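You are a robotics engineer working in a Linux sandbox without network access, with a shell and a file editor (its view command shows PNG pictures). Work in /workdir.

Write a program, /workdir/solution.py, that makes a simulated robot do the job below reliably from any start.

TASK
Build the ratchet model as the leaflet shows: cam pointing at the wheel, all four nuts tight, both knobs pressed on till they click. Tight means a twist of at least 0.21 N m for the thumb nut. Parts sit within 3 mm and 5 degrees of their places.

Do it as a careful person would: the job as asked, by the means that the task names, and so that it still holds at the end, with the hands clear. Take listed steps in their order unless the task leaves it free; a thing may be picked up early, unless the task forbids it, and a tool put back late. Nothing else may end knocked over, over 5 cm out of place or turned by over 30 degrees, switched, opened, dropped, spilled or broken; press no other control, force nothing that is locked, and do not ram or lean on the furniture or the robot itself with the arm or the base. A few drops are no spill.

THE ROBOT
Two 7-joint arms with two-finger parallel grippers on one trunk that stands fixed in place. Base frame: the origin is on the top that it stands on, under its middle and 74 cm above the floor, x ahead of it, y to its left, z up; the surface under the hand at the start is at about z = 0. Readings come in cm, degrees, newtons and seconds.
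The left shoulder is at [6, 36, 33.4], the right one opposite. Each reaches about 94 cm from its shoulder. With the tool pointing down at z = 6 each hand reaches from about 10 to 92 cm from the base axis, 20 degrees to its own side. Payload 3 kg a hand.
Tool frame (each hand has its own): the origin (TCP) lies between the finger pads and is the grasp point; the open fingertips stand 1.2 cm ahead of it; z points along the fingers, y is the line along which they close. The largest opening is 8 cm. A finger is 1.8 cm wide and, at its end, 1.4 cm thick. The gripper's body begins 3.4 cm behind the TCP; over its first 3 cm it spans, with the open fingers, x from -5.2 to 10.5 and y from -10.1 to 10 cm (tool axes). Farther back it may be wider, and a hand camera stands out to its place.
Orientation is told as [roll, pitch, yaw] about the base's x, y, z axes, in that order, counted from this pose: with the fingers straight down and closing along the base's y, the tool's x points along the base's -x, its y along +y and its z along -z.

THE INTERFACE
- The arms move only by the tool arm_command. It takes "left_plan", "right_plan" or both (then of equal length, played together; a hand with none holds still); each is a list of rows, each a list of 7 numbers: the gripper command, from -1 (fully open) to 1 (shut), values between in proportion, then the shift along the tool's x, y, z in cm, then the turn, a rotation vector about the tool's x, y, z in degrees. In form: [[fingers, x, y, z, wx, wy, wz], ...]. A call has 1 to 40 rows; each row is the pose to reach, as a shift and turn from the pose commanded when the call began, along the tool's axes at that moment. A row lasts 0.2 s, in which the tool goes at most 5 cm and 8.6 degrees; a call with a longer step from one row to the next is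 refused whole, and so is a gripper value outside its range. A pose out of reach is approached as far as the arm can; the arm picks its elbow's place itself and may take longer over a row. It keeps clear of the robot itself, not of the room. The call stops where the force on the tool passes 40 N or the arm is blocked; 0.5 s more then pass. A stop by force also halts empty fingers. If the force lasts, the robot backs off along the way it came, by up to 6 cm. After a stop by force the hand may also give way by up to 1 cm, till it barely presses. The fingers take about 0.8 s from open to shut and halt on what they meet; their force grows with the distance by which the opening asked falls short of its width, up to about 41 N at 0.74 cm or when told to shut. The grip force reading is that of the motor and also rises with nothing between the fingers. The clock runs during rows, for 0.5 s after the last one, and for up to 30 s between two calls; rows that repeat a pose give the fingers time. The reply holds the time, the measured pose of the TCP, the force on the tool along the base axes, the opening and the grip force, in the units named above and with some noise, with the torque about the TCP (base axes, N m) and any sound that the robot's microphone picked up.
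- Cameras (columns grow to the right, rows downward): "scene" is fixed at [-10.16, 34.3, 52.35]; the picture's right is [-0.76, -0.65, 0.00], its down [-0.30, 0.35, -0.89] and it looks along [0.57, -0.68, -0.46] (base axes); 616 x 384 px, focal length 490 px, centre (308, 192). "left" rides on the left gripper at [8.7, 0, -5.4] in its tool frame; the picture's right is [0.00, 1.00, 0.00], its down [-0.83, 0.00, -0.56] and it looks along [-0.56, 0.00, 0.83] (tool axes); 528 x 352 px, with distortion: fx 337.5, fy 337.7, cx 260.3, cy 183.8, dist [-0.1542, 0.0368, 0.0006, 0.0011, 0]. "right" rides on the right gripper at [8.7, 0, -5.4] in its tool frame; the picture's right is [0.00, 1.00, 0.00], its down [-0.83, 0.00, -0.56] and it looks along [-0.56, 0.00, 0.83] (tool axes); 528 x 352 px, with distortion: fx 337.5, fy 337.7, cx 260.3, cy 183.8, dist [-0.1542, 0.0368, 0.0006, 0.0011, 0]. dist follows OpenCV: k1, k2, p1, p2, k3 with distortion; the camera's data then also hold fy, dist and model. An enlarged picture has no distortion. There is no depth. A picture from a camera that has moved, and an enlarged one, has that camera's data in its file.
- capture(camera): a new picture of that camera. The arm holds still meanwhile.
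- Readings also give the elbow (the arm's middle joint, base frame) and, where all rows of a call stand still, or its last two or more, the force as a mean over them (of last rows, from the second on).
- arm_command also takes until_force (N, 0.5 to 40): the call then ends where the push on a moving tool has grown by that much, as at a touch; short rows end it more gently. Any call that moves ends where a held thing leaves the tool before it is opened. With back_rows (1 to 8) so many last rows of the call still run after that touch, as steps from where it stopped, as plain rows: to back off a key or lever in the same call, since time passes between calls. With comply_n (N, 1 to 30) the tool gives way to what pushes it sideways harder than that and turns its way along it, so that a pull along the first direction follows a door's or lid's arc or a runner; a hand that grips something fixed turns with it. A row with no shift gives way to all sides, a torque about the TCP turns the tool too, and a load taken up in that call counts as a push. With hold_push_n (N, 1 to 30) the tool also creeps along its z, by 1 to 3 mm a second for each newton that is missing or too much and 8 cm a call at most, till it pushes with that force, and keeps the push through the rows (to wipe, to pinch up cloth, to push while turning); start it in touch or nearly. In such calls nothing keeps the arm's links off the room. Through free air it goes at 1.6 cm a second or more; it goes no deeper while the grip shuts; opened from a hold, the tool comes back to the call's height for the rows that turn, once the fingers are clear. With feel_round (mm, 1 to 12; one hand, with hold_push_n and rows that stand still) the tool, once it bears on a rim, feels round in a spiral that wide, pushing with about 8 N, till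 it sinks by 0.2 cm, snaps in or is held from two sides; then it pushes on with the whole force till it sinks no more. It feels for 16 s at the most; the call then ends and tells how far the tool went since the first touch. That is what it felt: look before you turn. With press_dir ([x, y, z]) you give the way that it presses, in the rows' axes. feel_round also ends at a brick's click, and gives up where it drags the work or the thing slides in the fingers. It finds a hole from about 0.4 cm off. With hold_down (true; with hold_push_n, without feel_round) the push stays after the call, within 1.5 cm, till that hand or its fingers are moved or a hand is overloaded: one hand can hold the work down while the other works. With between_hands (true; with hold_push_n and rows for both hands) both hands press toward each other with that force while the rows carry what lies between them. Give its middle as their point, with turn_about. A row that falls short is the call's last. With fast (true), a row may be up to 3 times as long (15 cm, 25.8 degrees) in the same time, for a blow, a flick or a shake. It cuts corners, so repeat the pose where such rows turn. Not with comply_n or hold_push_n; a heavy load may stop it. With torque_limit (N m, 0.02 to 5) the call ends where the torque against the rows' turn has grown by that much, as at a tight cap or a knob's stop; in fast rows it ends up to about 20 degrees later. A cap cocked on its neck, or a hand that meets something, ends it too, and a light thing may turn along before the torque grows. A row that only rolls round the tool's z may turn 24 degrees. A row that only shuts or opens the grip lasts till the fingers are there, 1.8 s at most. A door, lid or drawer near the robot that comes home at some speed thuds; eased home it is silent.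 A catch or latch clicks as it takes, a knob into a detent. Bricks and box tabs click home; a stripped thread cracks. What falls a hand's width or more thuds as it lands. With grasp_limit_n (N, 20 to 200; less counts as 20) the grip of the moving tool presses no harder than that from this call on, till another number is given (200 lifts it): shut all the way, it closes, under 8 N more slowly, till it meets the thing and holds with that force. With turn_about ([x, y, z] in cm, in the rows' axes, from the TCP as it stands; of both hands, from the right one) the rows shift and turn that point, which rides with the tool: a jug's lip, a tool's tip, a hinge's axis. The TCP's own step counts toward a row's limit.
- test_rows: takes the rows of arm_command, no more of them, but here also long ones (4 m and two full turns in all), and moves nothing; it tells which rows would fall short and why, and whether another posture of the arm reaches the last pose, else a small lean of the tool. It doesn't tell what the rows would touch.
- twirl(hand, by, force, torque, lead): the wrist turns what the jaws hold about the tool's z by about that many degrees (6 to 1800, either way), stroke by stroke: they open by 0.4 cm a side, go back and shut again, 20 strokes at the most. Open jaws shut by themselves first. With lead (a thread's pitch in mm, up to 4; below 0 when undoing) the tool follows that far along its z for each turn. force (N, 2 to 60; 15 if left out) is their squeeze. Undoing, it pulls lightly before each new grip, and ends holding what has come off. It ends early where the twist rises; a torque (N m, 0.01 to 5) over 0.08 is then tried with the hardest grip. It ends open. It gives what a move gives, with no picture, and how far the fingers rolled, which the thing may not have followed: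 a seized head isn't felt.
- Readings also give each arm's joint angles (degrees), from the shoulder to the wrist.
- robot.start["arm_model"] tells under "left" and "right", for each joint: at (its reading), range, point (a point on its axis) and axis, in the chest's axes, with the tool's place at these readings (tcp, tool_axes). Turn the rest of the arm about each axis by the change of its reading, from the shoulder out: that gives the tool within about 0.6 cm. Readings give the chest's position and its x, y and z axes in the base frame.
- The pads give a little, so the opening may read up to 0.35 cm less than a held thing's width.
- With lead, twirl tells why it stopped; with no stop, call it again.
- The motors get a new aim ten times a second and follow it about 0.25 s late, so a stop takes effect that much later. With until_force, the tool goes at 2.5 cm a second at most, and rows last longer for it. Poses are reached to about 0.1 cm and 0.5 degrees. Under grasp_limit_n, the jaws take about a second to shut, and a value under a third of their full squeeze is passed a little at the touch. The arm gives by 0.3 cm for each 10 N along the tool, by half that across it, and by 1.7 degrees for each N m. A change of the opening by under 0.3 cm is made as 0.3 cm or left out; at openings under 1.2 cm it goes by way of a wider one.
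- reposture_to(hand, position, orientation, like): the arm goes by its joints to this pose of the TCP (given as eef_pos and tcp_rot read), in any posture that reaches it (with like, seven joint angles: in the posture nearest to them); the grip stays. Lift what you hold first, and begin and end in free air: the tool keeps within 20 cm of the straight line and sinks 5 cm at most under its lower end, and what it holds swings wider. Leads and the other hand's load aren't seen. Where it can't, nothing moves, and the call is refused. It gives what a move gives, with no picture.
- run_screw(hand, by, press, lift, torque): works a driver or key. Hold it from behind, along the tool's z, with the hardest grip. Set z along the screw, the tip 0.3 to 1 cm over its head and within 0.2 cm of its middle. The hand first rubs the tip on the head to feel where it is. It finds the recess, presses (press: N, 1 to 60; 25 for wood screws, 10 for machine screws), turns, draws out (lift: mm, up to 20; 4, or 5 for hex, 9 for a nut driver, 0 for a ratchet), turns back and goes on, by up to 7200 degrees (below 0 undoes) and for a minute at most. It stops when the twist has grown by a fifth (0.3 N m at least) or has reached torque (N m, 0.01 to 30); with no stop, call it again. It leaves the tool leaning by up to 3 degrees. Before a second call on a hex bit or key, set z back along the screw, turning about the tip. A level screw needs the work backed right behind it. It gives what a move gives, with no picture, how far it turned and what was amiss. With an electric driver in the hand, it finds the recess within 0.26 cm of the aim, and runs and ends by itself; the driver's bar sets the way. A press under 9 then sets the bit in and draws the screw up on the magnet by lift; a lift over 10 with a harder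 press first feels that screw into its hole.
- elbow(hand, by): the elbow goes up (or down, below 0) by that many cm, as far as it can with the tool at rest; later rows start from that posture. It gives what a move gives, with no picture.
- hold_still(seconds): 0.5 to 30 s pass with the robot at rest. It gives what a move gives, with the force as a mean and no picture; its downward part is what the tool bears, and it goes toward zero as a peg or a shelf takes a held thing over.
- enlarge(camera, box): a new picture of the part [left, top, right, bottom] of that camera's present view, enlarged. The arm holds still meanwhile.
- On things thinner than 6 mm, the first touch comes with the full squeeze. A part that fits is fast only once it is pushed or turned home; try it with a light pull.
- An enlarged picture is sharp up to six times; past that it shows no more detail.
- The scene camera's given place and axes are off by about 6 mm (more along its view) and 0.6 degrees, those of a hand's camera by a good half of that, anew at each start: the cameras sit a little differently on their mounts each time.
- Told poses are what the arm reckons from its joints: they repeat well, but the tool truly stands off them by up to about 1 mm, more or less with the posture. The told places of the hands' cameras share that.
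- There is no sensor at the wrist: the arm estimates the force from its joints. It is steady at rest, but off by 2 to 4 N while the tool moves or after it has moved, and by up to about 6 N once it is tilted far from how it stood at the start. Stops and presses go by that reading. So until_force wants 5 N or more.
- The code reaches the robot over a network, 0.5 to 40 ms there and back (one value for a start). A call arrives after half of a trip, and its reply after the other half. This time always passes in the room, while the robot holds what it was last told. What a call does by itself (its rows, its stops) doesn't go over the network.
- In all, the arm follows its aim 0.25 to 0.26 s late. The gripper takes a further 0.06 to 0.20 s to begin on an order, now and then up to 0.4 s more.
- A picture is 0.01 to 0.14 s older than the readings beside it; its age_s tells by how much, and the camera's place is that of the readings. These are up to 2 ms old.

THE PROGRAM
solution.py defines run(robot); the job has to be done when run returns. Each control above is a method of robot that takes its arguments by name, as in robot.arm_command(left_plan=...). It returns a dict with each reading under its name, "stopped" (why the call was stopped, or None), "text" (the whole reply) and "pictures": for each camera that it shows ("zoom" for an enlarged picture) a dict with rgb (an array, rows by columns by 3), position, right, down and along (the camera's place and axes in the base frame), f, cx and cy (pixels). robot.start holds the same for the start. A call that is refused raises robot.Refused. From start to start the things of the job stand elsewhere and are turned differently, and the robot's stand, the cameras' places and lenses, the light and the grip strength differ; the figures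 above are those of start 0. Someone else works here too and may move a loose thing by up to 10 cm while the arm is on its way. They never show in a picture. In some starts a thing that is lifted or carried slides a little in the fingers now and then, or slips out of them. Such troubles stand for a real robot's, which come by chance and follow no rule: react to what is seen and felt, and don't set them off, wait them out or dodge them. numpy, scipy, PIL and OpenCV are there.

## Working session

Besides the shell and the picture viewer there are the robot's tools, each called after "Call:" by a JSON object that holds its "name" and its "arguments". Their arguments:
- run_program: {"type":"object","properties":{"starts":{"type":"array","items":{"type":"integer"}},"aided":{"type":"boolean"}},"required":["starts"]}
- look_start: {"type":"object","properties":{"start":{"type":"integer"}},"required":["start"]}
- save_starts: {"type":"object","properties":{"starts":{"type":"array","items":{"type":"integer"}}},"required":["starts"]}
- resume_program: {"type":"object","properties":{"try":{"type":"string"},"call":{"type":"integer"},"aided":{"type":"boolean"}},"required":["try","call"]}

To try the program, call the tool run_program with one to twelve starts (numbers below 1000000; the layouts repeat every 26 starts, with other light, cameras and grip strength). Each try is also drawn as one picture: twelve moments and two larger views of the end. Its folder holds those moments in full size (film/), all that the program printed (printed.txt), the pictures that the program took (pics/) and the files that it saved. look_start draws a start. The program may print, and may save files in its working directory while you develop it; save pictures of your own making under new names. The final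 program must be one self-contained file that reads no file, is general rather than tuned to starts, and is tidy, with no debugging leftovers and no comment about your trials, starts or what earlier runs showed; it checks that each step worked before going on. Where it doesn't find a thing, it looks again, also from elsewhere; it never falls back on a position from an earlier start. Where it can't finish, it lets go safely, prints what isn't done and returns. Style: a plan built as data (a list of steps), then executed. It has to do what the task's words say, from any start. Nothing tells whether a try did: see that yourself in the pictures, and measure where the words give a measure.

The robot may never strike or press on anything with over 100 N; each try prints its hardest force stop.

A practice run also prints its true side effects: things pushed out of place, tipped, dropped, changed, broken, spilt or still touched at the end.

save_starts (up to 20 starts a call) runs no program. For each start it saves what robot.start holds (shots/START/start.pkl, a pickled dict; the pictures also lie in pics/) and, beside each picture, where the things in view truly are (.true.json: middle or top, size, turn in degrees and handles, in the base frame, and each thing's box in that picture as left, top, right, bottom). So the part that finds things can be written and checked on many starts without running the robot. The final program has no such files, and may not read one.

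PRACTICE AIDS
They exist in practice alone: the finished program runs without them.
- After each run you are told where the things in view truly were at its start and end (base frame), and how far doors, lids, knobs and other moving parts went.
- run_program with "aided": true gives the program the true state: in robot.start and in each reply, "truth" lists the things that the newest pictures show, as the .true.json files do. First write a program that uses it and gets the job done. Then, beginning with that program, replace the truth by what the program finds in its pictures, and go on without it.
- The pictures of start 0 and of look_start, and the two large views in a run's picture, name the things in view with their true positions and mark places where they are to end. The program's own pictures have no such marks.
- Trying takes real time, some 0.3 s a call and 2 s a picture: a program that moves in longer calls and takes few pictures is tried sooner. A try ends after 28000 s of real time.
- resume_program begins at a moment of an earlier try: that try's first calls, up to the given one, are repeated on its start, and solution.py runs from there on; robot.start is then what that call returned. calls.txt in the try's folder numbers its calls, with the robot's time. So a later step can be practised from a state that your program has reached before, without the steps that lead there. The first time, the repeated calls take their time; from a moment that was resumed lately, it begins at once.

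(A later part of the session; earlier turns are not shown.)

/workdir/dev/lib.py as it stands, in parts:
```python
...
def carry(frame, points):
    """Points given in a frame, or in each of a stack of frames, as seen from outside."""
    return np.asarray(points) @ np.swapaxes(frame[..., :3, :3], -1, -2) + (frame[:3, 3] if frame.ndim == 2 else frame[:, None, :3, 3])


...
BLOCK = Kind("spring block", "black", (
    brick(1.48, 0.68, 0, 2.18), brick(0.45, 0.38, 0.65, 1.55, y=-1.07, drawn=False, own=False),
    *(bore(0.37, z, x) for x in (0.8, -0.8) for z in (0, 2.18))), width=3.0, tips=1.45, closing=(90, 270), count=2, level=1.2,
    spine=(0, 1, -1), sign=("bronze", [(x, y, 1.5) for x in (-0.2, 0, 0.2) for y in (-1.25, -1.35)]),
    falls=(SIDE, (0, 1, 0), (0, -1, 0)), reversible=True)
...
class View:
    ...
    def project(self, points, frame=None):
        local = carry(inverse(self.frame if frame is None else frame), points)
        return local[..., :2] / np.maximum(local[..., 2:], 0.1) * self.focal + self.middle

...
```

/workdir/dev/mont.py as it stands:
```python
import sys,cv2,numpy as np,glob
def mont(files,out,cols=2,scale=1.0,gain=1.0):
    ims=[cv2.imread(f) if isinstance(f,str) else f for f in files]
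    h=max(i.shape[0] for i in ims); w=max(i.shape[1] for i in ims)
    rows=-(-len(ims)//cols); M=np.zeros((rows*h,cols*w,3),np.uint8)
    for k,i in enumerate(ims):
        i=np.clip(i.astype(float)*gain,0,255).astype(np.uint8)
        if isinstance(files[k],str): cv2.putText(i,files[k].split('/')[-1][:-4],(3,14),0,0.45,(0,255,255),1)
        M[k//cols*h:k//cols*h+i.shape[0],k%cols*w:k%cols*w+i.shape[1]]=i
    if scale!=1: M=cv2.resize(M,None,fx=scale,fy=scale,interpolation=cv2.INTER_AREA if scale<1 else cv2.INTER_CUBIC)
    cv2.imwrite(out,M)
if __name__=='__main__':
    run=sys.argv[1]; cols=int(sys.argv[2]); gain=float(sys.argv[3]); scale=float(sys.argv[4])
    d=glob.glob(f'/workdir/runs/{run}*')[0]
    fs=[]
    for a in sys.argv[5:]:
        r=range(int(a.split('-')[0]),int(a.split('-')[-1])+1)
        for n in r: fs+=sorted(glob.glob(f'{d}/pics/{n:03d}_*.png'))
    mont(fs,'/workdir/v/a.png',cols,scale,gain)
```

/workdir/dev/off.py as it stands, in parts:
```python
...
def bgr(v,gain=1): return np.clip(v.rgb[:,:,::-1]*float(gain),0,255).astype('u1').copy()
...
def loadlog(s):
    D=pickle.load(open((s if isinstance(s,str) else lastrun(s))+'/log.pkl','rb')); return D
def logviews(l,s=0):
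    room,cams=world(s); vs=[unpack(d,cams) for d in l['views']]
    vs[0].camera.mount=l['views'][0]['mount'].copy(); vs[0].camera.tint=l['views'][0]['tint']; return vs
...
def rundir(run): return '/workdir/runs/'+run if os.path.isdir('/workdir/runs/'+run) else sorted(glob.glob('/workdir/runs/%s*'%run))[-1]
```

Call:
{"name": "run_program", "arguments": {"starts": [41,42,47,48,51,52,56,57,59,62,66,72], "aided": true}}

```text
start 41: the program ran to its end; ended at 1842 s after 1330 calls; force stops 2, the hardest at 40 N; side effects: none; picture: runs/069_start41/film.png
truly, at the start (base frame, cm): ratchet model base middle [24.9, -9.9, 3.7], turned 5.0 degrees; wide bronze bush middle [39.2, -0.2, 0.5], turned 16.0 degrees; toothed ratchet wheel middle [12.5, 9.7, 2.5], turned 4.0 degrees; green model pawl middle [21.1, -38.9, 1.1], turned 108.0 degrees; red model pawl middle [17.5, -26.9, 1.1], turned 132.0 degrees; yellow selector cam middle [25.1, 5.9, 2.9], turned -66.0 degrees; black spring block middle [46.1, -16.9, 1.1], turned 89.0 degrees; black spring block middle [46.5, -48.7, 1.1], turned -73.0 degrees; cover spacer middle [25.3, -28.5, 1.9], turned -144.0 degrees; cover spacer middle [48.8, -36.4, 1.9], turned -67.0 degrees; cover spacer middle [22.4, -47.7, 1.9], turned -175.0 degrees; cover spacer middle [32.4, -22.8, 1.9], turned -37.0 degrees; clear model cover middle [39.3, 16.7, 1.2], turned -95.0 degrees; thumb nut middle [37.7, -27.6, 0.8], turned -139.0 degrees; thumb nut middle [46.7, -31.6, 0.8], turned 122.0 degrees; thumb nut middle [39.8, -39.2, 0.8], turned 42.0 degrees
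truly, at the end (base frame, cm): ratchet model base middle [25.8, -8.7, 3.7], turned -4.0 degrees; toothed ratchet wheel middle [22.0, -8.4, 5.1], turned 168.0 degrees; green model pawl middle [28.5, -5.8, 2.7], turned -4.0 degrees; red model pawl middle [28.2, -11.8, 2.7], turned -4.0 degrees; yellow selector cam middle [28.2, -8.8, 4.5], turned -2.0 degrees; black spring block middle [27.8, -4.0, 2.7], turned -3.0 degrees; black spring block middle [27.2, -13.5, 2.7], turned 176.0 degrees; cover spacer middle [34.4, -15.2, 3.5], turned 136.0 degrees; cover spacer middle [35.1, -3.2, 3.5], turned 95.0 degrees; clear model cover middle [25.8, -8.7, 6.5], turned -4.0 degrees; thumb nut middle [35.1, -3.2, 6.6], turned 28.0 degrees; thumb nut middle [34.4, -15.2, 6.6], turned -140.0 degrees; thumb nut middle [17.2, -2.1, 6.6], turned -121.0 degrees; thumb nut middle [16.4, -14.1, 6.6], turned -51.0 degrees; big purple knob middle [22.0, -8.4, 7.7], turned 126.0 degrees; small yellow knob middle [28.8, -8.8, 7.2], turned -67.0 degrees
190 put the green pawl on its pin: the right hand fell short | 391 put the red pawl on its pin: the red pawl slipped out of the fingers | 1842 DONE | 1842 real 1979s

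start 42: the program ran to its end; ended at 1549 s after 1206 calls; force stops 3, the hardest at 40 N; side effects: none; picture: runs/069_start42/film.png
truly, at the start (base frame, cm): ratchet model base middle [32.7, -6.3, 3.7], turned -91.0 degrees; wide bronze bush middle [11.3, -10.9, 0.5], turned -131.0 degrees; toothed ratchet wheel middle [14.0, 10.9, 2.5], turned -30.0 degrees; green model pawl middle [28.2, -25.4, 1.1], turned 68.0 degrees; red model pawl middle [42.6, -24.3, 1.1], turned -114.0 degrees; yellow selector cam middle [29.3, 15.7, 2.9], turned 117.0 degrees; black spring block middle [50.7, -43.4, 1.1], turned 8.0 degrees; black spring block middle [15.4, -26.9, 1.1], turned -112.0 degrees; cover spacer middle [22.3, -20.6, 1.9], turned 63.0 degrees; cover spacer middle [42.9, -48.6, 1.9], turned -63.0 degrees; cover spacer middle [59.2, -44.1, 1.9], turned -133.0 degrees; cover spacer middle [47.1, -35.3, 1.9], turned 18.0 degrees; clear model cover middle [45.8, 20.9, 1.2], turned 2.0 degrees; thumb nut middle [35.5, -23.8, 0.8], turned 33.0 degrees; thumb nut middle [36.1, -30.9, 0.8], turned 125.0 degrees; thumb nut middle [38.3, -36.9, 0.8], turned -73.0 degrees
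truly, at the end (base frame, cm): ratchet model base middle [32.6, -6.3, 3.7], turned -93.0 degrees; toothed ratchet wheel middle [32.9, -2.5, 5.1], turned -107.0 degrees; green model pawl middle [35.5, -9.1, 2.7], turned -93.0 degrees; red model pawl middle [29.5, -8.7, 2.7], turned -94.0 degrees; yellow selector cam middle [32.5, -8.7, 4.5], turned -91.0 degrees; black spring block middle [37.3, -8.4, 2.7], turned -93.0 degrees; black spring block middle [27.8, -7.9, 2.7], turned 86.0 degrees; cover spacer middle [38.1, -15.6, 3.5], turned -23.0 degrees; cover spacer middle [39.1, 2.3, 3.5], turned -129.0 degrees; clear model cover middle [32.6, -6.2, 6.5], turned -93.0 degrees; thumb nut middle [38.1, -15.6, 6.6], turned 41.0 degrees; thumb nut middle [26.1, -15.0, 6.6], turned -137.0 degrees; thumb nut middle [27.1, 3.0, 6.6], turned 53.0 degrees; thumb nut middle [39.1, 2.3, 6.6], turned -172.0 degrees; big purple knob middle [32.9, -2.5, 7.7], turned -105.0 degrees; small yellow knob middle [32.5, -9.3, 7.2], turned -148.0 degrees
187 put the green pawl on its pin: the green pawl is not between the fingers | 1239 put the thumb nut on stud 4: the thumb nut caught on something | 1549 DONE | 1549 real 1642s

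start 47: the program ran to its end; ended at 1737 s after 1340 calls; force stops 0; side effects: none; picture: runs/069_start47/film.png
truly, at the start (base frame, cm): ratchet model base middle [31.0, -42.9, 3.7], turned -89.0 degrees; wide bronze bush middle [26.8, -25.1, 0.5], turned -84.0 degrees; toothed ratchet wheel middle [17.4, -18.3, 2.5], turned -89.0 degrees; green model pawl middle [27.0, -76.2, 1.1], turned -74.0 degrees; red model pawl middle [24.6, -65.0, 1.1], turned 54.0 degrees; yellow selector cam middle [24.5, -8.9, 2.9], turned 69.0 degrees; black spring block middle [11.3, -49.2, 1.1], turned 43.0 degrees; black spring block middle [44.8, -71.0, 1.1], turned -151.0 degrees; cover spacer middle [56.1, -72.7, 1.9], turned -37.0 degrees; cover spacer middle [11.3, -58.8, 1.9], turned 134.0 degrees; cover spacer middle [41.3, -79.2, 1.9], turned -93.0 degrees; cover spacer middle [65.2, -75.1, 1.9], turned 69.0 degrees; clear model cover middle [42.6, -17.2, 1.2], turned -93.0 degrees; thumb nut middle [42.4, -46.9, 0.8], turned 21.0 degrees; thumb nut middle [36.8, -61.3, 0.8], turned 43.0 degrees; thumb nut middle [44.7, -65.5, 0.8], turned 46.0 degrees
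truly, at the end (base frame, cm): ratchet model base middle [33.2, -43.5, 3.7], turned -103.0 degrees; toothed ratchet wheel middle [34.0, -39.8, 5.1], turned -85.0 degrees; green model pawl middle [35.5, -46.7, 2.7], turned -102.0 degrees; red model pawl middle [29.7, -45.4, 2.7], turned -102.0 degrees; yellow selector cam middle [32.7, -45.9, 4.5], turned -104.0 degrees; black spring block middle [37.5, -46.3, 2.7], turned -102.0 degrees; black spring block middle [28.1, -44.3, 2.7], turned 78.0 degrees; cover spacer middle [29.3, -33.5, 3.5], turned 134.0 degrees; cover spacer middle [25.4, -51.0, 3.5], turned -44.0 degrees; cover spacer middle [37.0, -53.6, 3.5], turned 115.0 degrees; cover spacer middle [41.0, -36.1, 3.5], turned -45.0 degrees; clear model cover middle [33.2, -43.6, 6.5], turned -103.0 degrees; thumb nut middle [29.3, -33.4, 6.6], turned 118.0 degrees; thumb nut middle [37.1, -53.6, 6.6], turned 51.0 degrees; thumb nut middle [41.0, -36.1, 6.6], turned 164.0 degrees; thumb nut middle [25.4, -51.0, 6.6], turned -121.0 degrees
134 put the bush on the main post: the bush does not go onto its post | 1737 DONE | 1737 real 1780s

start 48: the program ran to its end; ended at 1547 s after 1187 calls; force stops 2, the hardest at 40 N; side effects: none; picture: runs/069_start48/film.png
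truly, at the start (base frame, cm): ratchet model base middle [34.9, -12.0, 3.7], turned -93.0 degrees; wide bronze bush middle [12.2, -5.7, 0.5], turned -155.0 degrees; toothed ratchet wheel middle [13.2, 18.7, 2.5], turned -144.0 degrees; green model pawl middle [44.8, -44.7, 1.1], turned -78.0 degrees; red model pawl middle [23.8, -27.7, 1.1], turned 21.0 degrees; yellow selector cam middle [26.2, 16.4, 2.9], turned 168.0 degrees; black spring block middle [15.4, -16.0, 1.1], turned -122.0 degrees; black spring block middle [22.0, -13.5, 1.1], turned -25.0 degrees; cover spacer middle [49.7, -46.8, 1.9], turned 180.0 degrees; cover spacer middle [57.1, -41.3, 1.9], turned 3.0 degrees; cover spacer middle [38.3, -28.2, 1.9], turned -49.0 degrees; cover spacer middle [44.2, -37.4, 1.9], turned 9.0 degrees; clear model cover middle [43.8, 14.2, 1.2], turned -90.0 degrees; thumb nut middle [31.8, -32.4, 0.8], turned -101.0 degrees; thumb nut middle [44.9, -32.8, 0.8], turned -89.0 degrees; thumb nut middle [37.2, -41.0, 0.8], turned -57.0 degrees
truly, at the end (base frame, cm): ratchet model base middle [34.7, -12.0, 3.7], turned -94.0 degrees; toothed ratchet wheel middle [35.0, -8.3, 5.1], turned -97.0 degrees; green model pawl middle [37.5, -14.9, 2.7], turned -93.0 degrees; red model pawl middle [31.6, -14.5, 2.7], turned -94.0 degrees; yellow selector cam middle [34.6, -14.5, 4.5], turned -94.0 degrees; black spring block middle [29.8, -13.5, 2.7], turned 86.0 degrees; black spring block middle [39.4, -14.2, 2.7], turned -94.0 degrees; cover spacer middle [41.3, -3.5, 3.5], turned 139.0 degrees; cover spacer middle [40.1, -21.4, 3.5], turned 52.0 degrees; clear model cover middle [34.8, -12.1, 6.5], turned -94.0 degrees; thumb nut middle [28.1, -20.6, 6.6], turned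 59.0 degrees; thumb nut middle [40.1, -21.4, 6.6], turned 11.0 degrees; thumb nut middle [29.3, -2.6, 6.6], turned -179.0 degrees; thumb nut middle [41.3, -3.5, 6.6], turned -95.0 degrees; big purple knob middle [35.0, -8.3, 7.7], turned -7.0 degrees; small yellow knob middle [34.5, -15.0, 7.2], turned -47.0 degrees
171 put the green pawl on its pin: the green pawl is not between the fingers | 1547 DONE | 1547 real 1600s

start 51: the program ran to its end; ended at 1925 s after 1612 calls; force stops 2, the hardest at 40 N; side effects: none; picture: runs/069_start51/film.png
truly, at the start (base frame, cm): ratchet model base middle [32.6, -40.4, 3.7], turned -90.0 degrees; wide bronze bush middle [15.4, -14.5, 0.5], turned -166.0 degrees; toothed ratchet wheel middle [23.1, -18.1, 2.5], turned 84.0 degrees; green model pawl middle [11.4, -73.3, 1.1], turned 18.0 degrees; red model pawl middle [10.2, -61.8, 1.1], turned -145.0 degrees; yellow selector cam middle [22.3, -7.8, 2.9], turned -78.0 degrees; black spring block middle [23.6, -63.5, 1.1], turned -165.0 degrees; black spring block middle [20.4, -55.9, 1.1], turned -46.0 degrees; cover spacer middle [42.4, -79.5, 1.9], turned 20.0 degrees; cover spacer middle [17.2, -41.2, 1.9], turned 51.0 degrees; cover spacer middle [35.1, -56.4, 1.9], turned -84.0 degrees; clear model cover middle [39.0, -13.6, 1.2], turned -102.0 degrees; thumb nut middle [28.1, -56.1, 0.8], turned 81.0 degrees; thumb nut middle [32.1, -65.3, 0.8], turned 152.0 degrees; thumb nut middle [47.6, -69.7, 0.8], turned -51.0 degrees; thumb nut middle [37.5, -61.2, 0.8], turned 84.0 degrees
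truly, at the end (base frame, cm): ratchet model base middle [36.5, -42.9, 3.7], turned -79.0 degrees; toothed ratchet wheel middle [35.8, -39.2, 5.1], turned 39.0 degrees; green model pawl middle [39.9, -44.9, 2.7], turned -79.0 degrees; red model pawl middle [34.1, -46.0, 2.7], turned -80.0 degrees; yellow selector cam middle [36.8, -46.4, 4.5], turned 65.0 degrees; black spring block middle [32.1, -45.5, 2.7], turned 101.0 degrees; black spring block middle [41.5, -43.7, 2.7], turned -79.0 degrees; cover spacer middle [40.7, -33.0, 3.5], turned -19.0 degrees; cover spacer middle [32.2, -52.8, 3.5], turned -172.0 degrees; cover spacer middle [44.0, -50.7, 3.5], turned -32.0 degrees; cover spacer middle [28.9, -35.2, 3.5], turned 162.0 degrees; clear model cover middle [36.4, -42.9, 6.5], turned -79.0 degrees; thumb nut middle [28.9, -35.2, 6.6], turned 175.0 degrees; thumb nut middle [32.2, -52.9, 6.6], turned 107.0 degrees; thumb nut middle [40.7, -32.9, 6.6], turned 122.0 degrees; thumb nut middle [44.0, -50.6, 6.6], turned 100.0 degrees
that the cam points at the wheel: the cam is not in its place | 1862 see that the cam points at the wheel: the cam is not in its place | 1868 see that the cam points at the wheel: the cam is not in its place | 1875 see that the cam points at the wheel: the cam is not in its place | 1881 see that the cam points at the wheel: the cam is not in its place | 1887 see that the cam points at the wheel: the cam is not in its place | 1893 see that the cam points at the wheel: the cam is not in its place | 1900 see that the cam points at the wheel: the cam is not in its place | 1906 see that the cam points at the wheel: the cam is not in its place | 1912 see that the cam points at the wheel: the cam is not in its place | 1918 see that the cam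 points at the wheel: the cam is not in its place | 1924 see that the cam points at the wheel: the cam is not in its place | 1924 GAVE UP 28 | 1924 real 2962s

start 52: the program ran to its end; ended at 3970 s after 3355 calls; force stops 2, the hardest at 40 N; side effects: rm nut1 on the floor; picture: runs/069_start52/film.png
truly, at the start (base frame, cm): ratchet model base middle [33.4, -42.2, 3.7], turned -89.0 degrees; wide bronze bush middle [19.8, -37.3, 0.5], turned -49.0 degrees; toothed ratchet wheel middle [27.8, -16.1, 2.5], turned 102.0 degrees; green model pawl middle [27.1, -77.3, 1.1], turned 55.0 degrees; red model pawl middle [33.8, -71.3, 1.1], turned -111.0 degrees; yellow selector cam middle [12.8, -13.1, 2.9], turned -138.0 degrees; black spring block middle [55.3, -72.3, 1.1], turned 177.0 degrees; black spring block middle [47.4, -42.4, 1.1], turned 41.0 degrees; cover spacer middle [22.3, -54.4, 1.9], turned 57.0 degrees; cover spacer middle [63.8, -71.9, 1.9], turned -97.0 degrees; cover spacer middle [11.2, -66.9, 1.9], turned 141.0 degrees; cover spacer middle [22.0, -73.1, 1.9], turned 87.0 degrees; clear model cover middle [42.5, -17.0, 1.2], turned -90.0 degrees; thumb nut middle [29.6, -57.6, 0.8], turned 49.0 degrees; thumb nut middle [42.6, -64.1, 0.8], turned -23.0 degrees; thumb nut middle [33.8, -63.1, 0.8], turned -112.0 degrees
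truly, at the end (base frame, cm): ratchet model base middle [34.2, -40.0, 3.7], turned -92.0 degrees; toothed ratchet wheel middle [34.4, -36.1, 5.1], turned -71.0 degrees; green model pawl middle [37.1, -42.6, 2.7], turned -92.0 degrees; red model pawl middle [31.1, -42.4, 2.7], turned -91.0 degrees; yellow selector cam middle [34.1, -42.4, 4.5], turned -92.0 degrees; black spring block middle [38.9, -41.9, 2.7], turned -92.0 degrees; black spring block middle [28.6, -41.5, 2.7], turned 88.0 degrees; cover spacer middle [39.8, -49.2, 3.5], turned -70.0 degrees; cover spacer middle [40.6, -31.3, 3.5], turned 68.0 degrees; cover spacer middle [28.6, -30.7, 3.5], turned 124.0 degrees; cover spacer middle [27.9, -48.7, 3.5], turned -143.0 degrees; clear model cover middle [34.1, -39.9, 6.5], turned -93.0 degrees; thumb nut middle [39.9, -49.2, 6.6], turned 92.0 degrees; thumb nut middle [-47.8, -60.9, -72.6], turned 3.0 degrees; thumb nut middle [27.9, -48.7, 6.6], turned -171.0 degrees; thumb nut middle [28.6, -30.7, 6.6], turned -106.0 degrees
e spring block beside the red pawl: the spring block slipped out of the fingers | 1260 put the thumb nut on stud 3: the thumb nut slipped out of the fingers | 1936 put the thumb nut on stud 4: no thumb nut was found | 2102 put the thumb nut on stud 4: no thumb nut was found | 2280 put the thumb nut on stud 4: no thumb nut was found | 2453 put the thumb nut on stud 4: no thumb nut was found | 2656 put the thumb nut on stud 4: no thumb nut was found | 2801 put the thumb nut on stud 4: no thumb nut was found | 2978 put the thumb nut on stud 4: no thumb nut was found | 3151 put the thumb nut on stud 4: no thumb nut was found | 3370 put the thumb nut on stud 4: no thumb nut was found | 3542 put the thumb nut on stud 4: no thumb nut was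 found | 3746 put the thumb nut on stud 4: no thumb nut was found | 3970 put the thumb nut on stud 4: no thumb nut was found | 3970 GAVE UP 22 | 3970 real 3629s

start 56: the program ran to its end; ended at 1680 s after 1274 calls; force stops 2, the hardest at 40 N; side effects: none; picture: runs/069_start56/film.png
truly, at the start (base frame, cm): ratchet model base middle [32.5, -52.0, 3.7], turned -90.0 degrees; wide bronze bush middle [20.2, -50.5, 0.5], turned -37.0 degrees; toothed ratchet wheel middle [26.4, -29.3, 2.5], turned -162.0 degrees; green model pawl middle [14.0, -56.1, 1.1], turned -18.0 degrees; red model pawl middle [17.2, -67.0, 1.1], turned -139.0 degrees; yellow selector cam middle [24.9, -17.5, 2.9], turned 125.0 degrees; black spring block middle [30.6, -78.5, 1.1], turned 15.0 degrees; black spring block middle [16.1, -74.2, 1.1], turned -32.0 degrees; cover spacer middle [36.7, -65.3, 1.9], turned -30.0 degrees; cover spacer middle [17.3, -80.8, 1.9], turned -102.0 degrees; cover spacer middle [46.3, -65.7, 1.9], turned -147.0 degrees; cover spacer middle [25.3, -69.6, 1.9], turned -145.0 degrees; clear model cover middle [42.0, -23.5, 1.2], turned -89.0 degrees; thumb nut middle [39.6, -70.8, 0.8], turned -134.0 degrees; thumb nut middle [52.4, -76.5, 0.8], turned -79.0 degrees; thumb nut middle [46.6, -70.8, 0.8], turned 132.0 degrees
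truly, at the end (base frame, cm): ratchet model base middle [34.4, -53.8, 3.7], turned -89.0 degrees; toothed ratchet wheel middle [34.3, -50.0, 5.1], turned -35.0 degrees; green model pawl middle [37.5, -56.3, 2.7], turned -89.0 degrees; red model pawl middle [31.5, -56.4, 2.7], turned -88.0 degrees; yellow selector cam middle [34.5, -56.2, 4.5], turned -87.0 degrees; black spring block middle [39.3, -55.4, 2.7], turned -88.0 degrees; black spring block middle [28.9, -55.7, 2.7], turned -88.0 degrees; cover spacer middle [40.6, -62.6, 3.5], turned -160.0 degrees; cover spacer middle [40.2, -44.6, 3.5], turned 69.0 degrees; cover spacer middle [28.1, -44.9, 3.5], turned -39.0 degrees; cover spacer middle [28.6, -62.9, 3.5], turned 164.0 degrees; clear model cover middle [34.3, -53.8, 6.5], turned -89.0 degrees; thumb nut middle [40.6, -62.6, 6.6], turned -121.0 degrees; thumb nut middle [40.2, -44.6, 6.6], turned -140.0 degrees; thumb nut middle [28.2, -44.9, 6.6], turned 34.0 degrees; thumb nut middle [28.6, -62.9, 6.6], turned -69.0 degrees
101 put the bush on the main post: the bush is not between the fingers | 139 put the bush on the main post: the bush slipped out of the fingers | 314 put the wheel on the bush: the wheel slipped out of the fingers | 542 put the spring block beside the red pawl: the spring block slipped out of the fingers | 1680 DONE | 1680 real 1753s

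start 57: the program ran to its end; ended at 1796 s after 1317 calls; force stops 3, the hardest at 40 N; side effects: none; picture: runs/069_start57/film.png
truly, at the start (base frame, cm): ratchet model base middle [19.7, -15.9, 3.7], turned -173.0 degrees; toothed ratchet wheel middle [19.4, 1.4, 2.5], turned 130.0 degrees; green model pawl middle [42.5, -15.9, 1.1], turned 175.0 degrees; red model pawl middle [28.1, -43.1, 1.1], turned 41.0 degrees; yellow selector cam middle [29.6, 4.9, 2.9], turned -69.0 degrees; black spring block middle [47.2, -30.1, 1.1], turned -46.0 degrees; black spring block middle [51.5, -45.1, 1.1], turned 101.0 degrees; cover spacer middle [19.5, -27.4, 1.9], turned -64.0 degrees; cover spacer middle [39.6, -46.7, 1.9], turned 59.0 degrees; cover spacer middle [37.2, -9.5, 1.9], turned -109.0 degrees; cover spacer middle [34.4, -35.6, 1.9], turned -15.0 degrees; clear model cover middle [42.7, 14.7, 1.2], turned -89.0 degrees; thumb nut middle [31.3, -30.8, 0.8], turned 89.0 degrees; thumb nut middle [41.2, -33.1, 0.8], turned 139.0 degrees; thumb nut middle [22.9, -32.8, 0.8], turned -138.0 degrees; thumb nut middle [44.3, -40.5, 0.8], turned -16.0 degrees
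truly, at the end (base frame, cm): ratchet model base middle [27.6, -9.5, 3.7], turned -165.0 degrees; toothed ratchet wheel middle [31.3, -8.5, 5.1], turned 50.0 degrees; green model pawl middle [25.9, -13.1, 2.7], turned -167.0 degrees; red model pawl middle [24.4, -7.3, 2.7], turned -166.0 degrees; yellow selector cam middle [25.3, -10.1, 4.5], turned -165.0 degrees; black spring block middle [27.1, -14.6, 2.7], turned -165.0 degrees; black spring block middle [24.7, -5.4, 2.7], turned 14.0 degrees; cover spacer middle [37.8, -13.1, 3.5], turned -53.0 degrees; cover spacer middle [34.8, -1.5, 3.5], turned 137.0 degrees; clear model cover middle [27.6, -9.4, 6.5], turned -165.0 degrees; thumb nut middle [17.4, -6.0, 6.6], turned -87.0 degrees; thumb nut middle [34.8, -1.4, 6.6], turned -180.0 degrees; thumb nut middle [20.4, -17.6, 6.6], turned -7.0 degrees; thumb nut middle [37.8, -13.0, 6.6], turned -12.0 degrees; big purple knob middle [31.3, -8.5, 7.7], turned 87.0 degrees; small yellow knob middle [24.7, -10.2, 7.2], turned 94.0 degrees
221 put the wheel on the bush: the wheel is not between the fingers | 1796 DONE | 1796 real 1804s

start 59: the program ran to its end; ended at 1738 s after 1378 calls; force stops 3, the hardest at 40 N; side effects: none; picture: runs/069_start59/film.png
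truly, at the start (base frame, cm): ratchet model base middle [30.5, -10.0, 3.7], turned -91.0 degrees; wide bronze bush middle [20.0, -26.0, 0.5], turned 1.0 degrees; toothed ratchet wheel middle [18.9, 9.6, 2.5], turned -116.0 degrees; green model pawl middle [32.1, -34.5, 1.1], turned -17.0 degrees; red model pawl middle [49.4, -37.2, 1.1], turned -95.0 degrees; yellow selector cam middle [27.6, 26.4, 2.9], turned -44.0 degrees; black spring block middle [17.6, -3.6, 1.1], turned -136.0 degrees; black spring block middle [11.6, -15.3, 1.1], turned 71.0 degrees; cover spacer middle [39.8, -40.1, 1.9], turned -46.0 degrees; cover spacer middle [42.2, -20.1, 1.9], turned -131.0 degrees; cover spacer middle [43.3, -9.1, 1.9], turned -157.0 degrees; cover spacer middle [26.8, -25.6, 1.9], turned -16.0 degrees; clear model cover middle [43.0, 14.5, 1.2], turned -94.0 degrees; thumb nut middle [43.9, -30.0, 0.8], turned -27.0 degrees; thumb nut middle [24.8, -34.6, 0.8], turned -146.0 degrees; thumb nut middle [36.3, -27.6, 0.8], turned 66.0 degrees
truly, at the end (base frame, cm): ratchet model base middle [30.3, -10.0, 3.7], turned -93.0 degrees; toothed ratchet wheel middle [30.5, -6.2, 5.1], turned 130.0 degrees; green model pawl middle [33.2, -12.8, 2.7], turned -93.0 degrees; red model pawl middle [27.2, -12.5, 2.7], turned -93.0 degrees; yellow selector cam middle [30.2, -12.4, 4.5], turned -92.0 degrees; black spring block middle [35.0, -12.0, 2.7], turned -93.0 degrees; black spring block middle [25.4, -11.6, 2.7], turned 87.0 degrees; cover spacer middle [36.6, -1.3, 3.5], turned 150.0 degrees; cover spacer middle [35.9, -19.2, 3.5], turned -25.0 degrees; cover spacer middle [24.7, -0.8, 3.5], turned 28.0 degrees; cover spacer middle [23.9, -18.7, 3.5], turned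 -48.0 degrees; clear model cover middle [30.3, -9.9, 6.5], turned -93.0 degrees; thumb nut middle [24.7, -0.8, 6.6], turned -100.0 degrees; thumb nut middle [23.9, -18.7, 6.6], turned 2.0 degrees; thumb nut middle [35.9, -19.3, 6.6], turned 21.0 degrees; thumb nut middle [36.7, -1.3, 6.6], turned -84.0 degrees
282 put the cam between the pawls, pointing at the wheel: the green pawl is not in its place | 387 put the cam between the pawls, pointing at the wheel: the cam slipped out of the fingers | 407 put the cam between the pawls, pointing at the wheel: the base is not where it was | 669 put the spacer on stud 4: the spacer slipped out of the fingers | 1026 put the thumb nut on stud 2: reposture_to was refused: it found no way there; nothing moved | 1035 put the thumb nut on stud 2: reposture_to was refused: it found no way there; nothing moved | 1738 DONE | 1738 real 1771s

start 62: the program ran to its end; ended at 1751 s after 1449 calls; force stops 3, the hardest at 40 N; side effects: none; picture: runs/069_start62/film.png
truly, at the start (base frame, cm): ratchet model base middle [22.4, -16.1, 3.7], turned 77.0 degrees; wide bronze bush middle [24.4, 0.3, 0.5], turned 171.0 degrees; toothed ratchet wheel middle [20.5, 8.9, 2.5], turned 114.0 degrees; green model pawl middle [27.4, -42.8, 1.1], turned 7.0 degrees; red model pawl middle [22.9, -37.1, 1.1], turned -164.0 degrees; yellow selector cam middle [13.8, 18.7, 2.9], turned -94.0 degrees; black spring block middle [15.3, -44.3, 1.1], turned -3.0 degrees; black spring block middle [49.7, -40.6, 1.1], turned -147.0 degrees; cover spacer middle [47.5, -4.8, 1.9], turned 37.0 degrees; cover spacer middle [31.6, 2.0, 1.9], turned -172.0 degrees; cover spacer middle [39.4, -15.7, 1.9], turned -42.0 degrees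; cover spacer middle [41.4, -39.2, 1.9], turned -135.0 degrees; clear model cover middle [42.5, 13.0, 1.2], turned -90.0 degrees; thumb nut middle [32.5, -31.6, 0.8], turned -81.0 degrees; thumb nut middle [45.8, -31.2, 0.8], turned -87.0 degrees; thumb nut middle [35.9, -40.9, 0.8], turned -83.0 degrees
truly, at the end (base frame, cm): ratchet model base middle [18.8, -6.0, 3.7], turned 71.0 degrees; toothed ratchet wheel middle [17.6, -9.6, 5.1], turned 163.0 degrees; green model pawl middle [16.7, -2.6, 2.7], turned 71.0 degrees; red model pawl middle [22.4, -4.5, 2.7], turned 71.0 degrees; yellow selector cam middle [20.2, -2.8, 4.5], turned -136.0 degrees; black spring block middle [14.8, -2.8, 2.7], turned 71.0 degrees; black spring block middle [23.9, -5.8, 2.7], turned -109.0 degrees; cover spacer middle [27.3, 0.6, 3.5], turned -124.0 degrees; cover spacer middle [21.6, -16.4, 3.5], turned 134.0 degrees; cover spacer middle [16.0, 4.4, 3.5], turned -168.0 degrees; cover spacer middle [10.3, -12.6, 3.5], turned -169.0 degrees; clear model cover middle [18.9, -6.1, 6.5], turned 71.0 degrees; thumb nut middle [16.0, 4.4, 6.6], turned -103.0 degrees; thumb nut middle [27.4, 0.6, 6.6], turned 96.0 degrees; thumb nut middle [21.6, -16.5, 6.6], turned -94.0 degrees; thumb nut middle [10.2, -12.6, 6.6], turned -30.0 degrees
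that the cam points at the wheel: the cam is not in its place | 1689 see that the cam points at the wheel: the cam is not in its place | 1695 see that the cam points at the wheel: the cam is not in its place | 1701 see that the cam points at the wheel: the cam is not in its place | 1707 see that the cam points at the wheel: the cam is not in its place | 1713 see that the cam points at the wheel: the cam is not in its place | 1720 see that the cam points at the wheel: the cam is not in its place | 1726 see that the cam points at the wheel: the cam is not in its place | 1732 see that the cam points at the wheel: the cam is not in its place | 1738 see that the cam points at the wheel: the cam is not in its place | 1744 see that the cam points at the wheel: the cam is not in its place | 1750 see that the cam points at the wheel: the cam is not in its place | 1750 GAVE UP 28 | 1750 real 1844s

start 66: the program ran to its end; ended at 2343 s after 1867 calls; force stops 8, the hardest at 40 N; side effects: none; picture: runs/069_start66/film.png
truly, at the start (base frame, cm): ratchet model base middle [32.5, -12.0, 3.7], turned -90.0 degrees; wide bronze bush middle [15.3, 9.9, 0.5], turned 101.0 degrees; toothed ratchet wheel middle [28.1, 11.6, 2.5], turned -106.0 degrees; green model pawl middle [24.8, -35.9, 1.1], turned -141.0 degrees; red model pawl middle [17.4, -25.7, 1.1], turned 135.0 degrees; yellow selector cam middle [12.2, 16.3, 2.9], turned 31.0 degrees; black spring block middle [40.9, -49.9, 1.1], turned 171.0 degrees; cover spacer middle [20.6, -10.0, 1.9], turned -155.0 degrees; cover spacer middle [49.7, -38.1, 1.9], turned -86.0 degrees; cover spacer middle [42.6, -43.8, 1.9], turned 21.0 degrees; cover spacer middle [59.9, -47.3, 1.9], turned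 -76.0 degrees; clear model cover middle [42.5, 13.0, 1.2], turned -90.0 degrees; thumb nut middle [41.8, -26.9, 0.8], turned -159.0 degrees; thumb nut middle [38.0, -34.4, 0.8], turned -84.0 degrees; thumb nut middle [32.1, -26.7, 0.8], turned -118.0 degrees; thumb nut middle [33.9, -45.4, 0.8], turned 122.0 degrees
truly, at the end (base frame, cm): ratchet model base middle [32.3, -12.2, 3.7], turned -92.0 degrees; toothed ratchet wheel middle [32.5, -8.4, 5.1], turned -176.0 degrees; green model pawl middle [35.2, -14.9, 2.7], turned -90.0 degrees; red model pawl middle [29.2, -14.7, 2.7], turned -90.0 degrees; yellow selector cam middle [32.2, -14.7, 4.5], turned -91.0 degrees; black spring block middle [37.1, -14.2, 2.7], turned -92.0 degrees; black spring block middle [27.5, -13.9, 2.7], turned -92.0 degrees; cover spacer middle [38.1, -21.4, 3.5], turned -126.0 degrees; cover spacer middle [38.7, -3.5, 3.5], turned -146.0 degrees; clear model cover middle [32.4, -12.1, 6.5], turned -92.0 degrees; thumb nut middle [38.0, -21.4, 6.6], turned 133.0 degrees; thumb nut middle [26.7, -3.0, 6.6], turned 106.0 degrees; thumb nut middle [26.0, -21.0, 6.6], turned 5.0 degrees; thumb nut middle [38.7, -3.4, 6.6], turned 47.0 degrees; big purple knob middle [32.5, -8.4, 7.7], turned -42.0 degrees; small yellow knob middle [32.2, -15.2, 7.2], turned 80.0 degrees
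200 put the green pawl on its pin: reposture_to was refused: it found no way there; nothing moved | 366 put the cam between the pawls, pointing at the wheel: the cam stands otherwise than was thought | 1756 tighten nut 2: the nut does not come tight | 2343 DONE | 2343 real 2469s

start 72: the program ran to its end; ended at 1884 s after 1494 calls; force stops 1, the hardest at 40 N; side effects: none; picture: runs/069_start72/film.png
truly, at the start (base frame, cm): ratchet model base middle [25.4, -44.9, 3.7], turned 93.0 degrees; wide bronze bush middle [37.8, -34.0, 0.5], turned -38.0 degrees; toothed ratchet wheel middle [7.2, -21.3, 2.5], turned -145.0 degrees; green model pawl middle [30.1, -76.9, 1.1], turned 73.0 degrees; red model pawl middle [47.2, -73.8, 1.1], turned 51.0 degrees; yellow selector cam middle [21.8, -14.4, 2.9], turned 40.0 degrees; black spring block middle [24.7, -81.2, 1.1], turned -43.0 degrees; black spring block middle [38.2, -51.9, 1.1], turned -37.0 degrees; cover spacer middle [54.7, -73.4, 1.9], turned 34.0 degrees; cover spacer middle [20.1, -69.6, 1.9], turned -147.0 degrees; cover spacer middle [50.0, -64.7, 1.9], turned -16.0 degrees; cover spacer middle [48.4, -56.2, 1.9], turned -135.0 degrees; clear model cover middle [42.6, -14.9, 1.2], turned -89.0 degrees; thumb nut middle [38.4, -46.4, 0.8], turned -158.0 degrees; thumb nut middle [36.2, -61.6, 0.8], turned -80.0 degrees; thumb nut middle [26.4, -67.6, 0.8], turned -144.0 degrees
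truly, at the end (base frame, cm): ratchet model base middle [34.0, -40.2, 3.7], turned 79.0 degrees; toothed ratchet wheel middle [33.2, -43.9, 5.1], turned -173.0 degrees; green model pawl middle [31.4, -37.1, 2.7], turned 79.0 degrees; red model pawl middle [37.4, -38.2, 2.7], turned 81.0 degrees; yellow selector cam middle [34.4, -37.7, 4.5], turned 79.0 degrees; black spring block middle [39.7, -39.4, 2.7], turned 79.0 degrees; black spring block middle [28.8, -37.4, 2.7], turned -100.0 degrees; cover spacer middle [38.2, -50.1, 3.5], turned -144.0 degrees; cover spacer middle [41.5, -32.5, 3.5], turned 137.0 degrees; clear model cover middle [34.0, -40.1, 6.5], turned 79.0 degrees; thumb nut middle [41.5, -32.4, 6.6], turned -9.0 degrees; thumb nut middle [38.2, -50.1, 6.6], turned -156.0 degrees; big purple knob middle [33.2, -43.9, 7.7], turned -68.0 degrees; small yellow knob middle [34.5, -37.2, 7.2], turned -58.0 degrees
378 put the wheel on the bush: the wheel slipped out of the fingers | 512 put the cam between the pawls, pointing at the wheel: the cam stands otherwise than was thought | 638 put the spring block beside the green pawl: the spring block slipped out of the fingers | 1884 DONE | 1884 real 1913s
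```

```bash
cd /workdir/runs; for r in 069_start72 069_start56 068_start40 069_start66; do echo $r; grep -E "spring block" $r/dbg.txt | grep -v -E "identify spring block.* 0\.[0-4][0-9]/" | cut -c1-160 | awk '/identify|inspect|placed|take|slipped/' | head -24; done
```

```text
069_start72
  20    15 identify spring block [ 38.39 -51.51  -0.01 -37.53] d [  -0.01    0.15   -0.01 -177.53] 0.98/1.00 T [38.2, -51.9, 1.1] -37.0 t0
 108    104 identify spring block [ 25.02 -80.78  -0.01 -42.69] d [ -0.57  -0.53  -0.01 177.31] 0.96/0.84 T [24.7, -81.2, 1.1] -43.0 t0
 203   take spring block right lean 0 lift [ 0.   0.  10.5] cost 11/16 
 566   take spring block right lean 0 lift [ 0.   0.  10.5] cost 23/59 
 611   take spring block left lean 0 lift [ 0.   0.  10.5] cost 19/30 
 638 put the spring block beside the green pawl: the spring block slipped out of the fingers
 660    175 inspect spring block [ 30.61 -21.08   0.08  38.23] d [ 0.06  0.   -1.92 38.23] 0.96/1.00 T [30.4, -20.8, 1.1] -142.0 t0
 660   take spring block left lean 0 lift [ 0.   0.  10.5] cost 10/20 
 703    185 placed spring block [ 28.59 -37.27   1.68  75.97] d [ 0.06 -0.04  0.06 -0.08] 0.98/0.83 T [28.2, -37.2, 2.7] -104.0 t0
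 705   take spring block right lean -23 lift [ 0.   0.  10.5] cost 47/17 ROUGH
 790    189 inspect spring block [ 28.84 -17.28  -0.02 -14.99] d [ -0.24  -0.01  -2.02 -14.99] 0.96/1.00 T [29.0, -16.9, 1.1] 165.0 t0
 790   take spring block right lean 0 lift [ 1.55  5.8  10.5 ] cost 35/29 
 829    197 placed spring block [  38.48  -39.73    1.6  -103.75] d [-0.06  0.06  0.03  0.29] 0.94/0.83 T [39.0, -39.8, 2.7] 76.0 t0
069_start56
  40    40 identify spring block [ 67.61 -55.6   -0.   142.04] d [ -0.64   0.69  -0.   -17.96] 0.50/1.00 T [30.6, -78.5, 1.1] 15.0 t0
  46    42 identify spring block [ 16.53 -74.11  -0.   -31.16] d [  -0.34   -0.51   -0.   -171.16] 0.98/1.00 T [16.1, -74.2, 1.1] -32.0 t0
  51    45 identify spring block [ 30.61 -78.39   0.    15.15] d [-0.14  0.18  0.   -4.85] 0.88/0.78 T [30.6, -78.5, 1.1] 15.0 t0
 486   take spring block right lean 0 lift [ 0.   0.  10.5] cost 15/21 
 522    112 placed spring block [ 37.8  -53.87   1.64 -89.13] d [-0.02 -0.03  0.06  0.62] 0.80/0.84 T [37.4, -53.8, 2.7] -90.0 t0
 524   take spring block right lean 0 lift [ 0.   0.  10.5] cost 11/35 
 542 put the spring block beside the red pawl: the spring block slipped out of the fingers
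 566    117 inspect spring block [ 19.26 -76.48  -0.01 171.9 ] d [ -0.21   0.02  -2.01 171.9 ] 0.96/1.00 T [19.2, -76.8, 1.1] -8.0 t0
 566   take spring block right lean 0 lift [ 0.   0.  10.5] cost 10/35 
 610    127 placed spring block [ 27.31 -53.95   1.56  91.08] d [-0.02 -0.02  0.    0.88] 0.93/1.00 T [26.9, -53.8, 2.7] -89.0 t0
068_start40
  15    13 identify spring block [ 41.   -50.41   0.01 171.77] d [-0.23  0.27  0.01 11.77] 0.81/1.00 T [40.9, -49.9, 1.1] 171.0 t0
  58    57 identify spring block [ 14.34 -47.81   0.01 142.6 ] d [0.24 0.15 0.01 2.6 ] 0.78/1.00 T [14.5, -47.3, 1.1] 143.0 t0
 479   take spring block right lean -30 lift [ 0.   0.  10.5] cost 38/47 
 522    157 placed spring block [ 37.71 -13.76   1.59 -88.57] d [-0.01 -0.04 -0.01  1.82] 1.00/0.78 T [37.3, -13.8, 2.7] -88.0 t0
 594    162 inspect spring block [ 16.83 -45.96   1.34 -43.89] d [  0.84   0.73  -0.66 -43.89] 0.78/1.00 T [15.9, -46.6, 1.1] 136.0 t90
 651    163 inspect spring block [ 17.25 -45.18   0.51 -54.6 ] d [  1.41   0.97  -1.49 -54.6 ] 0.77/1.00 T [16.3, -45.7, 1.0] 125.0 t136
 708    164 inspect spring block [ 17.32 -45.2    0.14 126.36] d [ -0.27  -0.15  -1.86 126.36] 0.81/1.00 T [17.0, -45.4, 1.1] 125.0 t180
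 708   take spring block right lean 55 lift [ 5.97  0.63 10.5 ] cost 101/45 ROUGH
 749 put the spring block beside the red pawl: the spring block slipped out of the fingers
 772    166 inspect spring block [ 32.22 -32.97   0.03 172.14] d [ -0.35  -0.16  -1.97 172.14] 0.97/1.00 T [32.2, -33.4, 1.1] 173.0 t180
 784   take spring block right lean 0 lift [ 0.   0.  10.5] cost 37/63 
 825    178 placed spring block [ 27.29 -13.8    1.58  89.3 ] d [-0.02 -0.   -0.02 -0.38] 0.95/1.00 T [26.9, -13.8, 2.7] 90.0 t180
069_start66
  16    13 identify spring block [ 41.04 -50.67   0.01 171.58] d [-0.09  0.27  0.01 11.58] 0.90/1.00 T [40.9, -49.9, 1.1] 171.0 t0
  50    51 identify spring block [ 14.36 -48.05   0.02 142.73] d [0.16 0.21 0.02 2.73] 0.94/1.00 T [14.5, -47.3, 1.1] 143.0 t0
 413   take spring block right lean -30 lift [ 0.   0.  10.5] cost 38/47 
 456    137 placed spring block [ 37.72 -13.76   1.61 -89.2 ] d [-0.03  0.04  0.03  0.9 ] 1.00/0.78 T [37.4, -13.8, 2.7] -89.0 t0
 529    142 inspect spring block [ 15.04 -48.05   0.46 144.43] d [ -1.29  -1.27  -1.54 144.43] 0.86/1.00 T [15.6, -47.2, 1.0] 144.0 t44
 584    143 inspect spring block [ 17.43 -46.18   1.43 -36.  ] d [  0.75   0.82  -0.57 -36.  ] 0.88/1.00 T [16.6, -46.9, 1.1] 144.0 t90
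 642    144 inspect spring block [ 17.8  -45.7    0.58 -44.15] d [  0.49   0.44  -1.42 -44.15] 0.94/1.00 T [17.0, -46.4, 1.0] 135.0 t136
 699    145 inspect spring block [ 17.82 -45.95   0.7  -46.76] d [ -0.88  -0.71  -1.3  -46.76] 0.82/1.00 T [18.6, -45.2, 1.1] 133.0 t90
 699   take spring block right lean 53 lift [ 5.77  1.65 10.5 ] cost 89/31 ROUGH
 756    147 inspect spring block [ 31.14 -34.24   0.69 -34.58] d [ -0.67  -0.75  -1.31 -34.58] 0.83/1.00 T [31.7, -33.3, 1.1] 145.0 t90
 756   take spring block right lean -29 lift [ 0.   0.  10.5] cost 63/39 ROUGH
 822    149 inspect spring block [ 31.76 -33.68   0.04  55.77] d [ 0.05  0.1  -1.96 55.77] 0.93/1.00 T [32.1, -33.9, 1.1] -124.0 t180
 822   take spring block right lean 0 lift [ 0.   0.  10.5] cost 41/63 
 872    157 placed spring block [ 27.34 -13.85   1.59  89.79] d [ 0.05 -0.04  0.01 -0.16] 0.99/0.83 T [27.7, -13.8, 2.7] -90.0 t180
```

```bash
cd /workdir/dev; export OMP_NUM_THREADS=1 OPENBLAS_NUM_THREADS=1; cat > _a.py <<'EOF'
from off import *
rows=[]
for run,k in (('069_start66',149),('069_start72',175),('069_start56',117)):
    l=loadlog(rundir(run))['log'][k]; vs=logviews(l); m=l['matches'][0]; row=[]
    for v in vs[:3]:
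        c=v.project(carry(m[1],BLOCK.centre)); im=cv2.getRectSubPix(bgr(v,2.0),(200,150),tuple(map(float,c)))
        row.append(cv2.resize(im,None,fx=2.4,fy=2.4,interpolation=cv2.INTER_CUBIC))
    rows.append(np.hstack(row))
cv2.imwrite('/workdir/v/m.png',np.vstack(rows))
EOF
python3 _a.py
```

```text
(no output)
```

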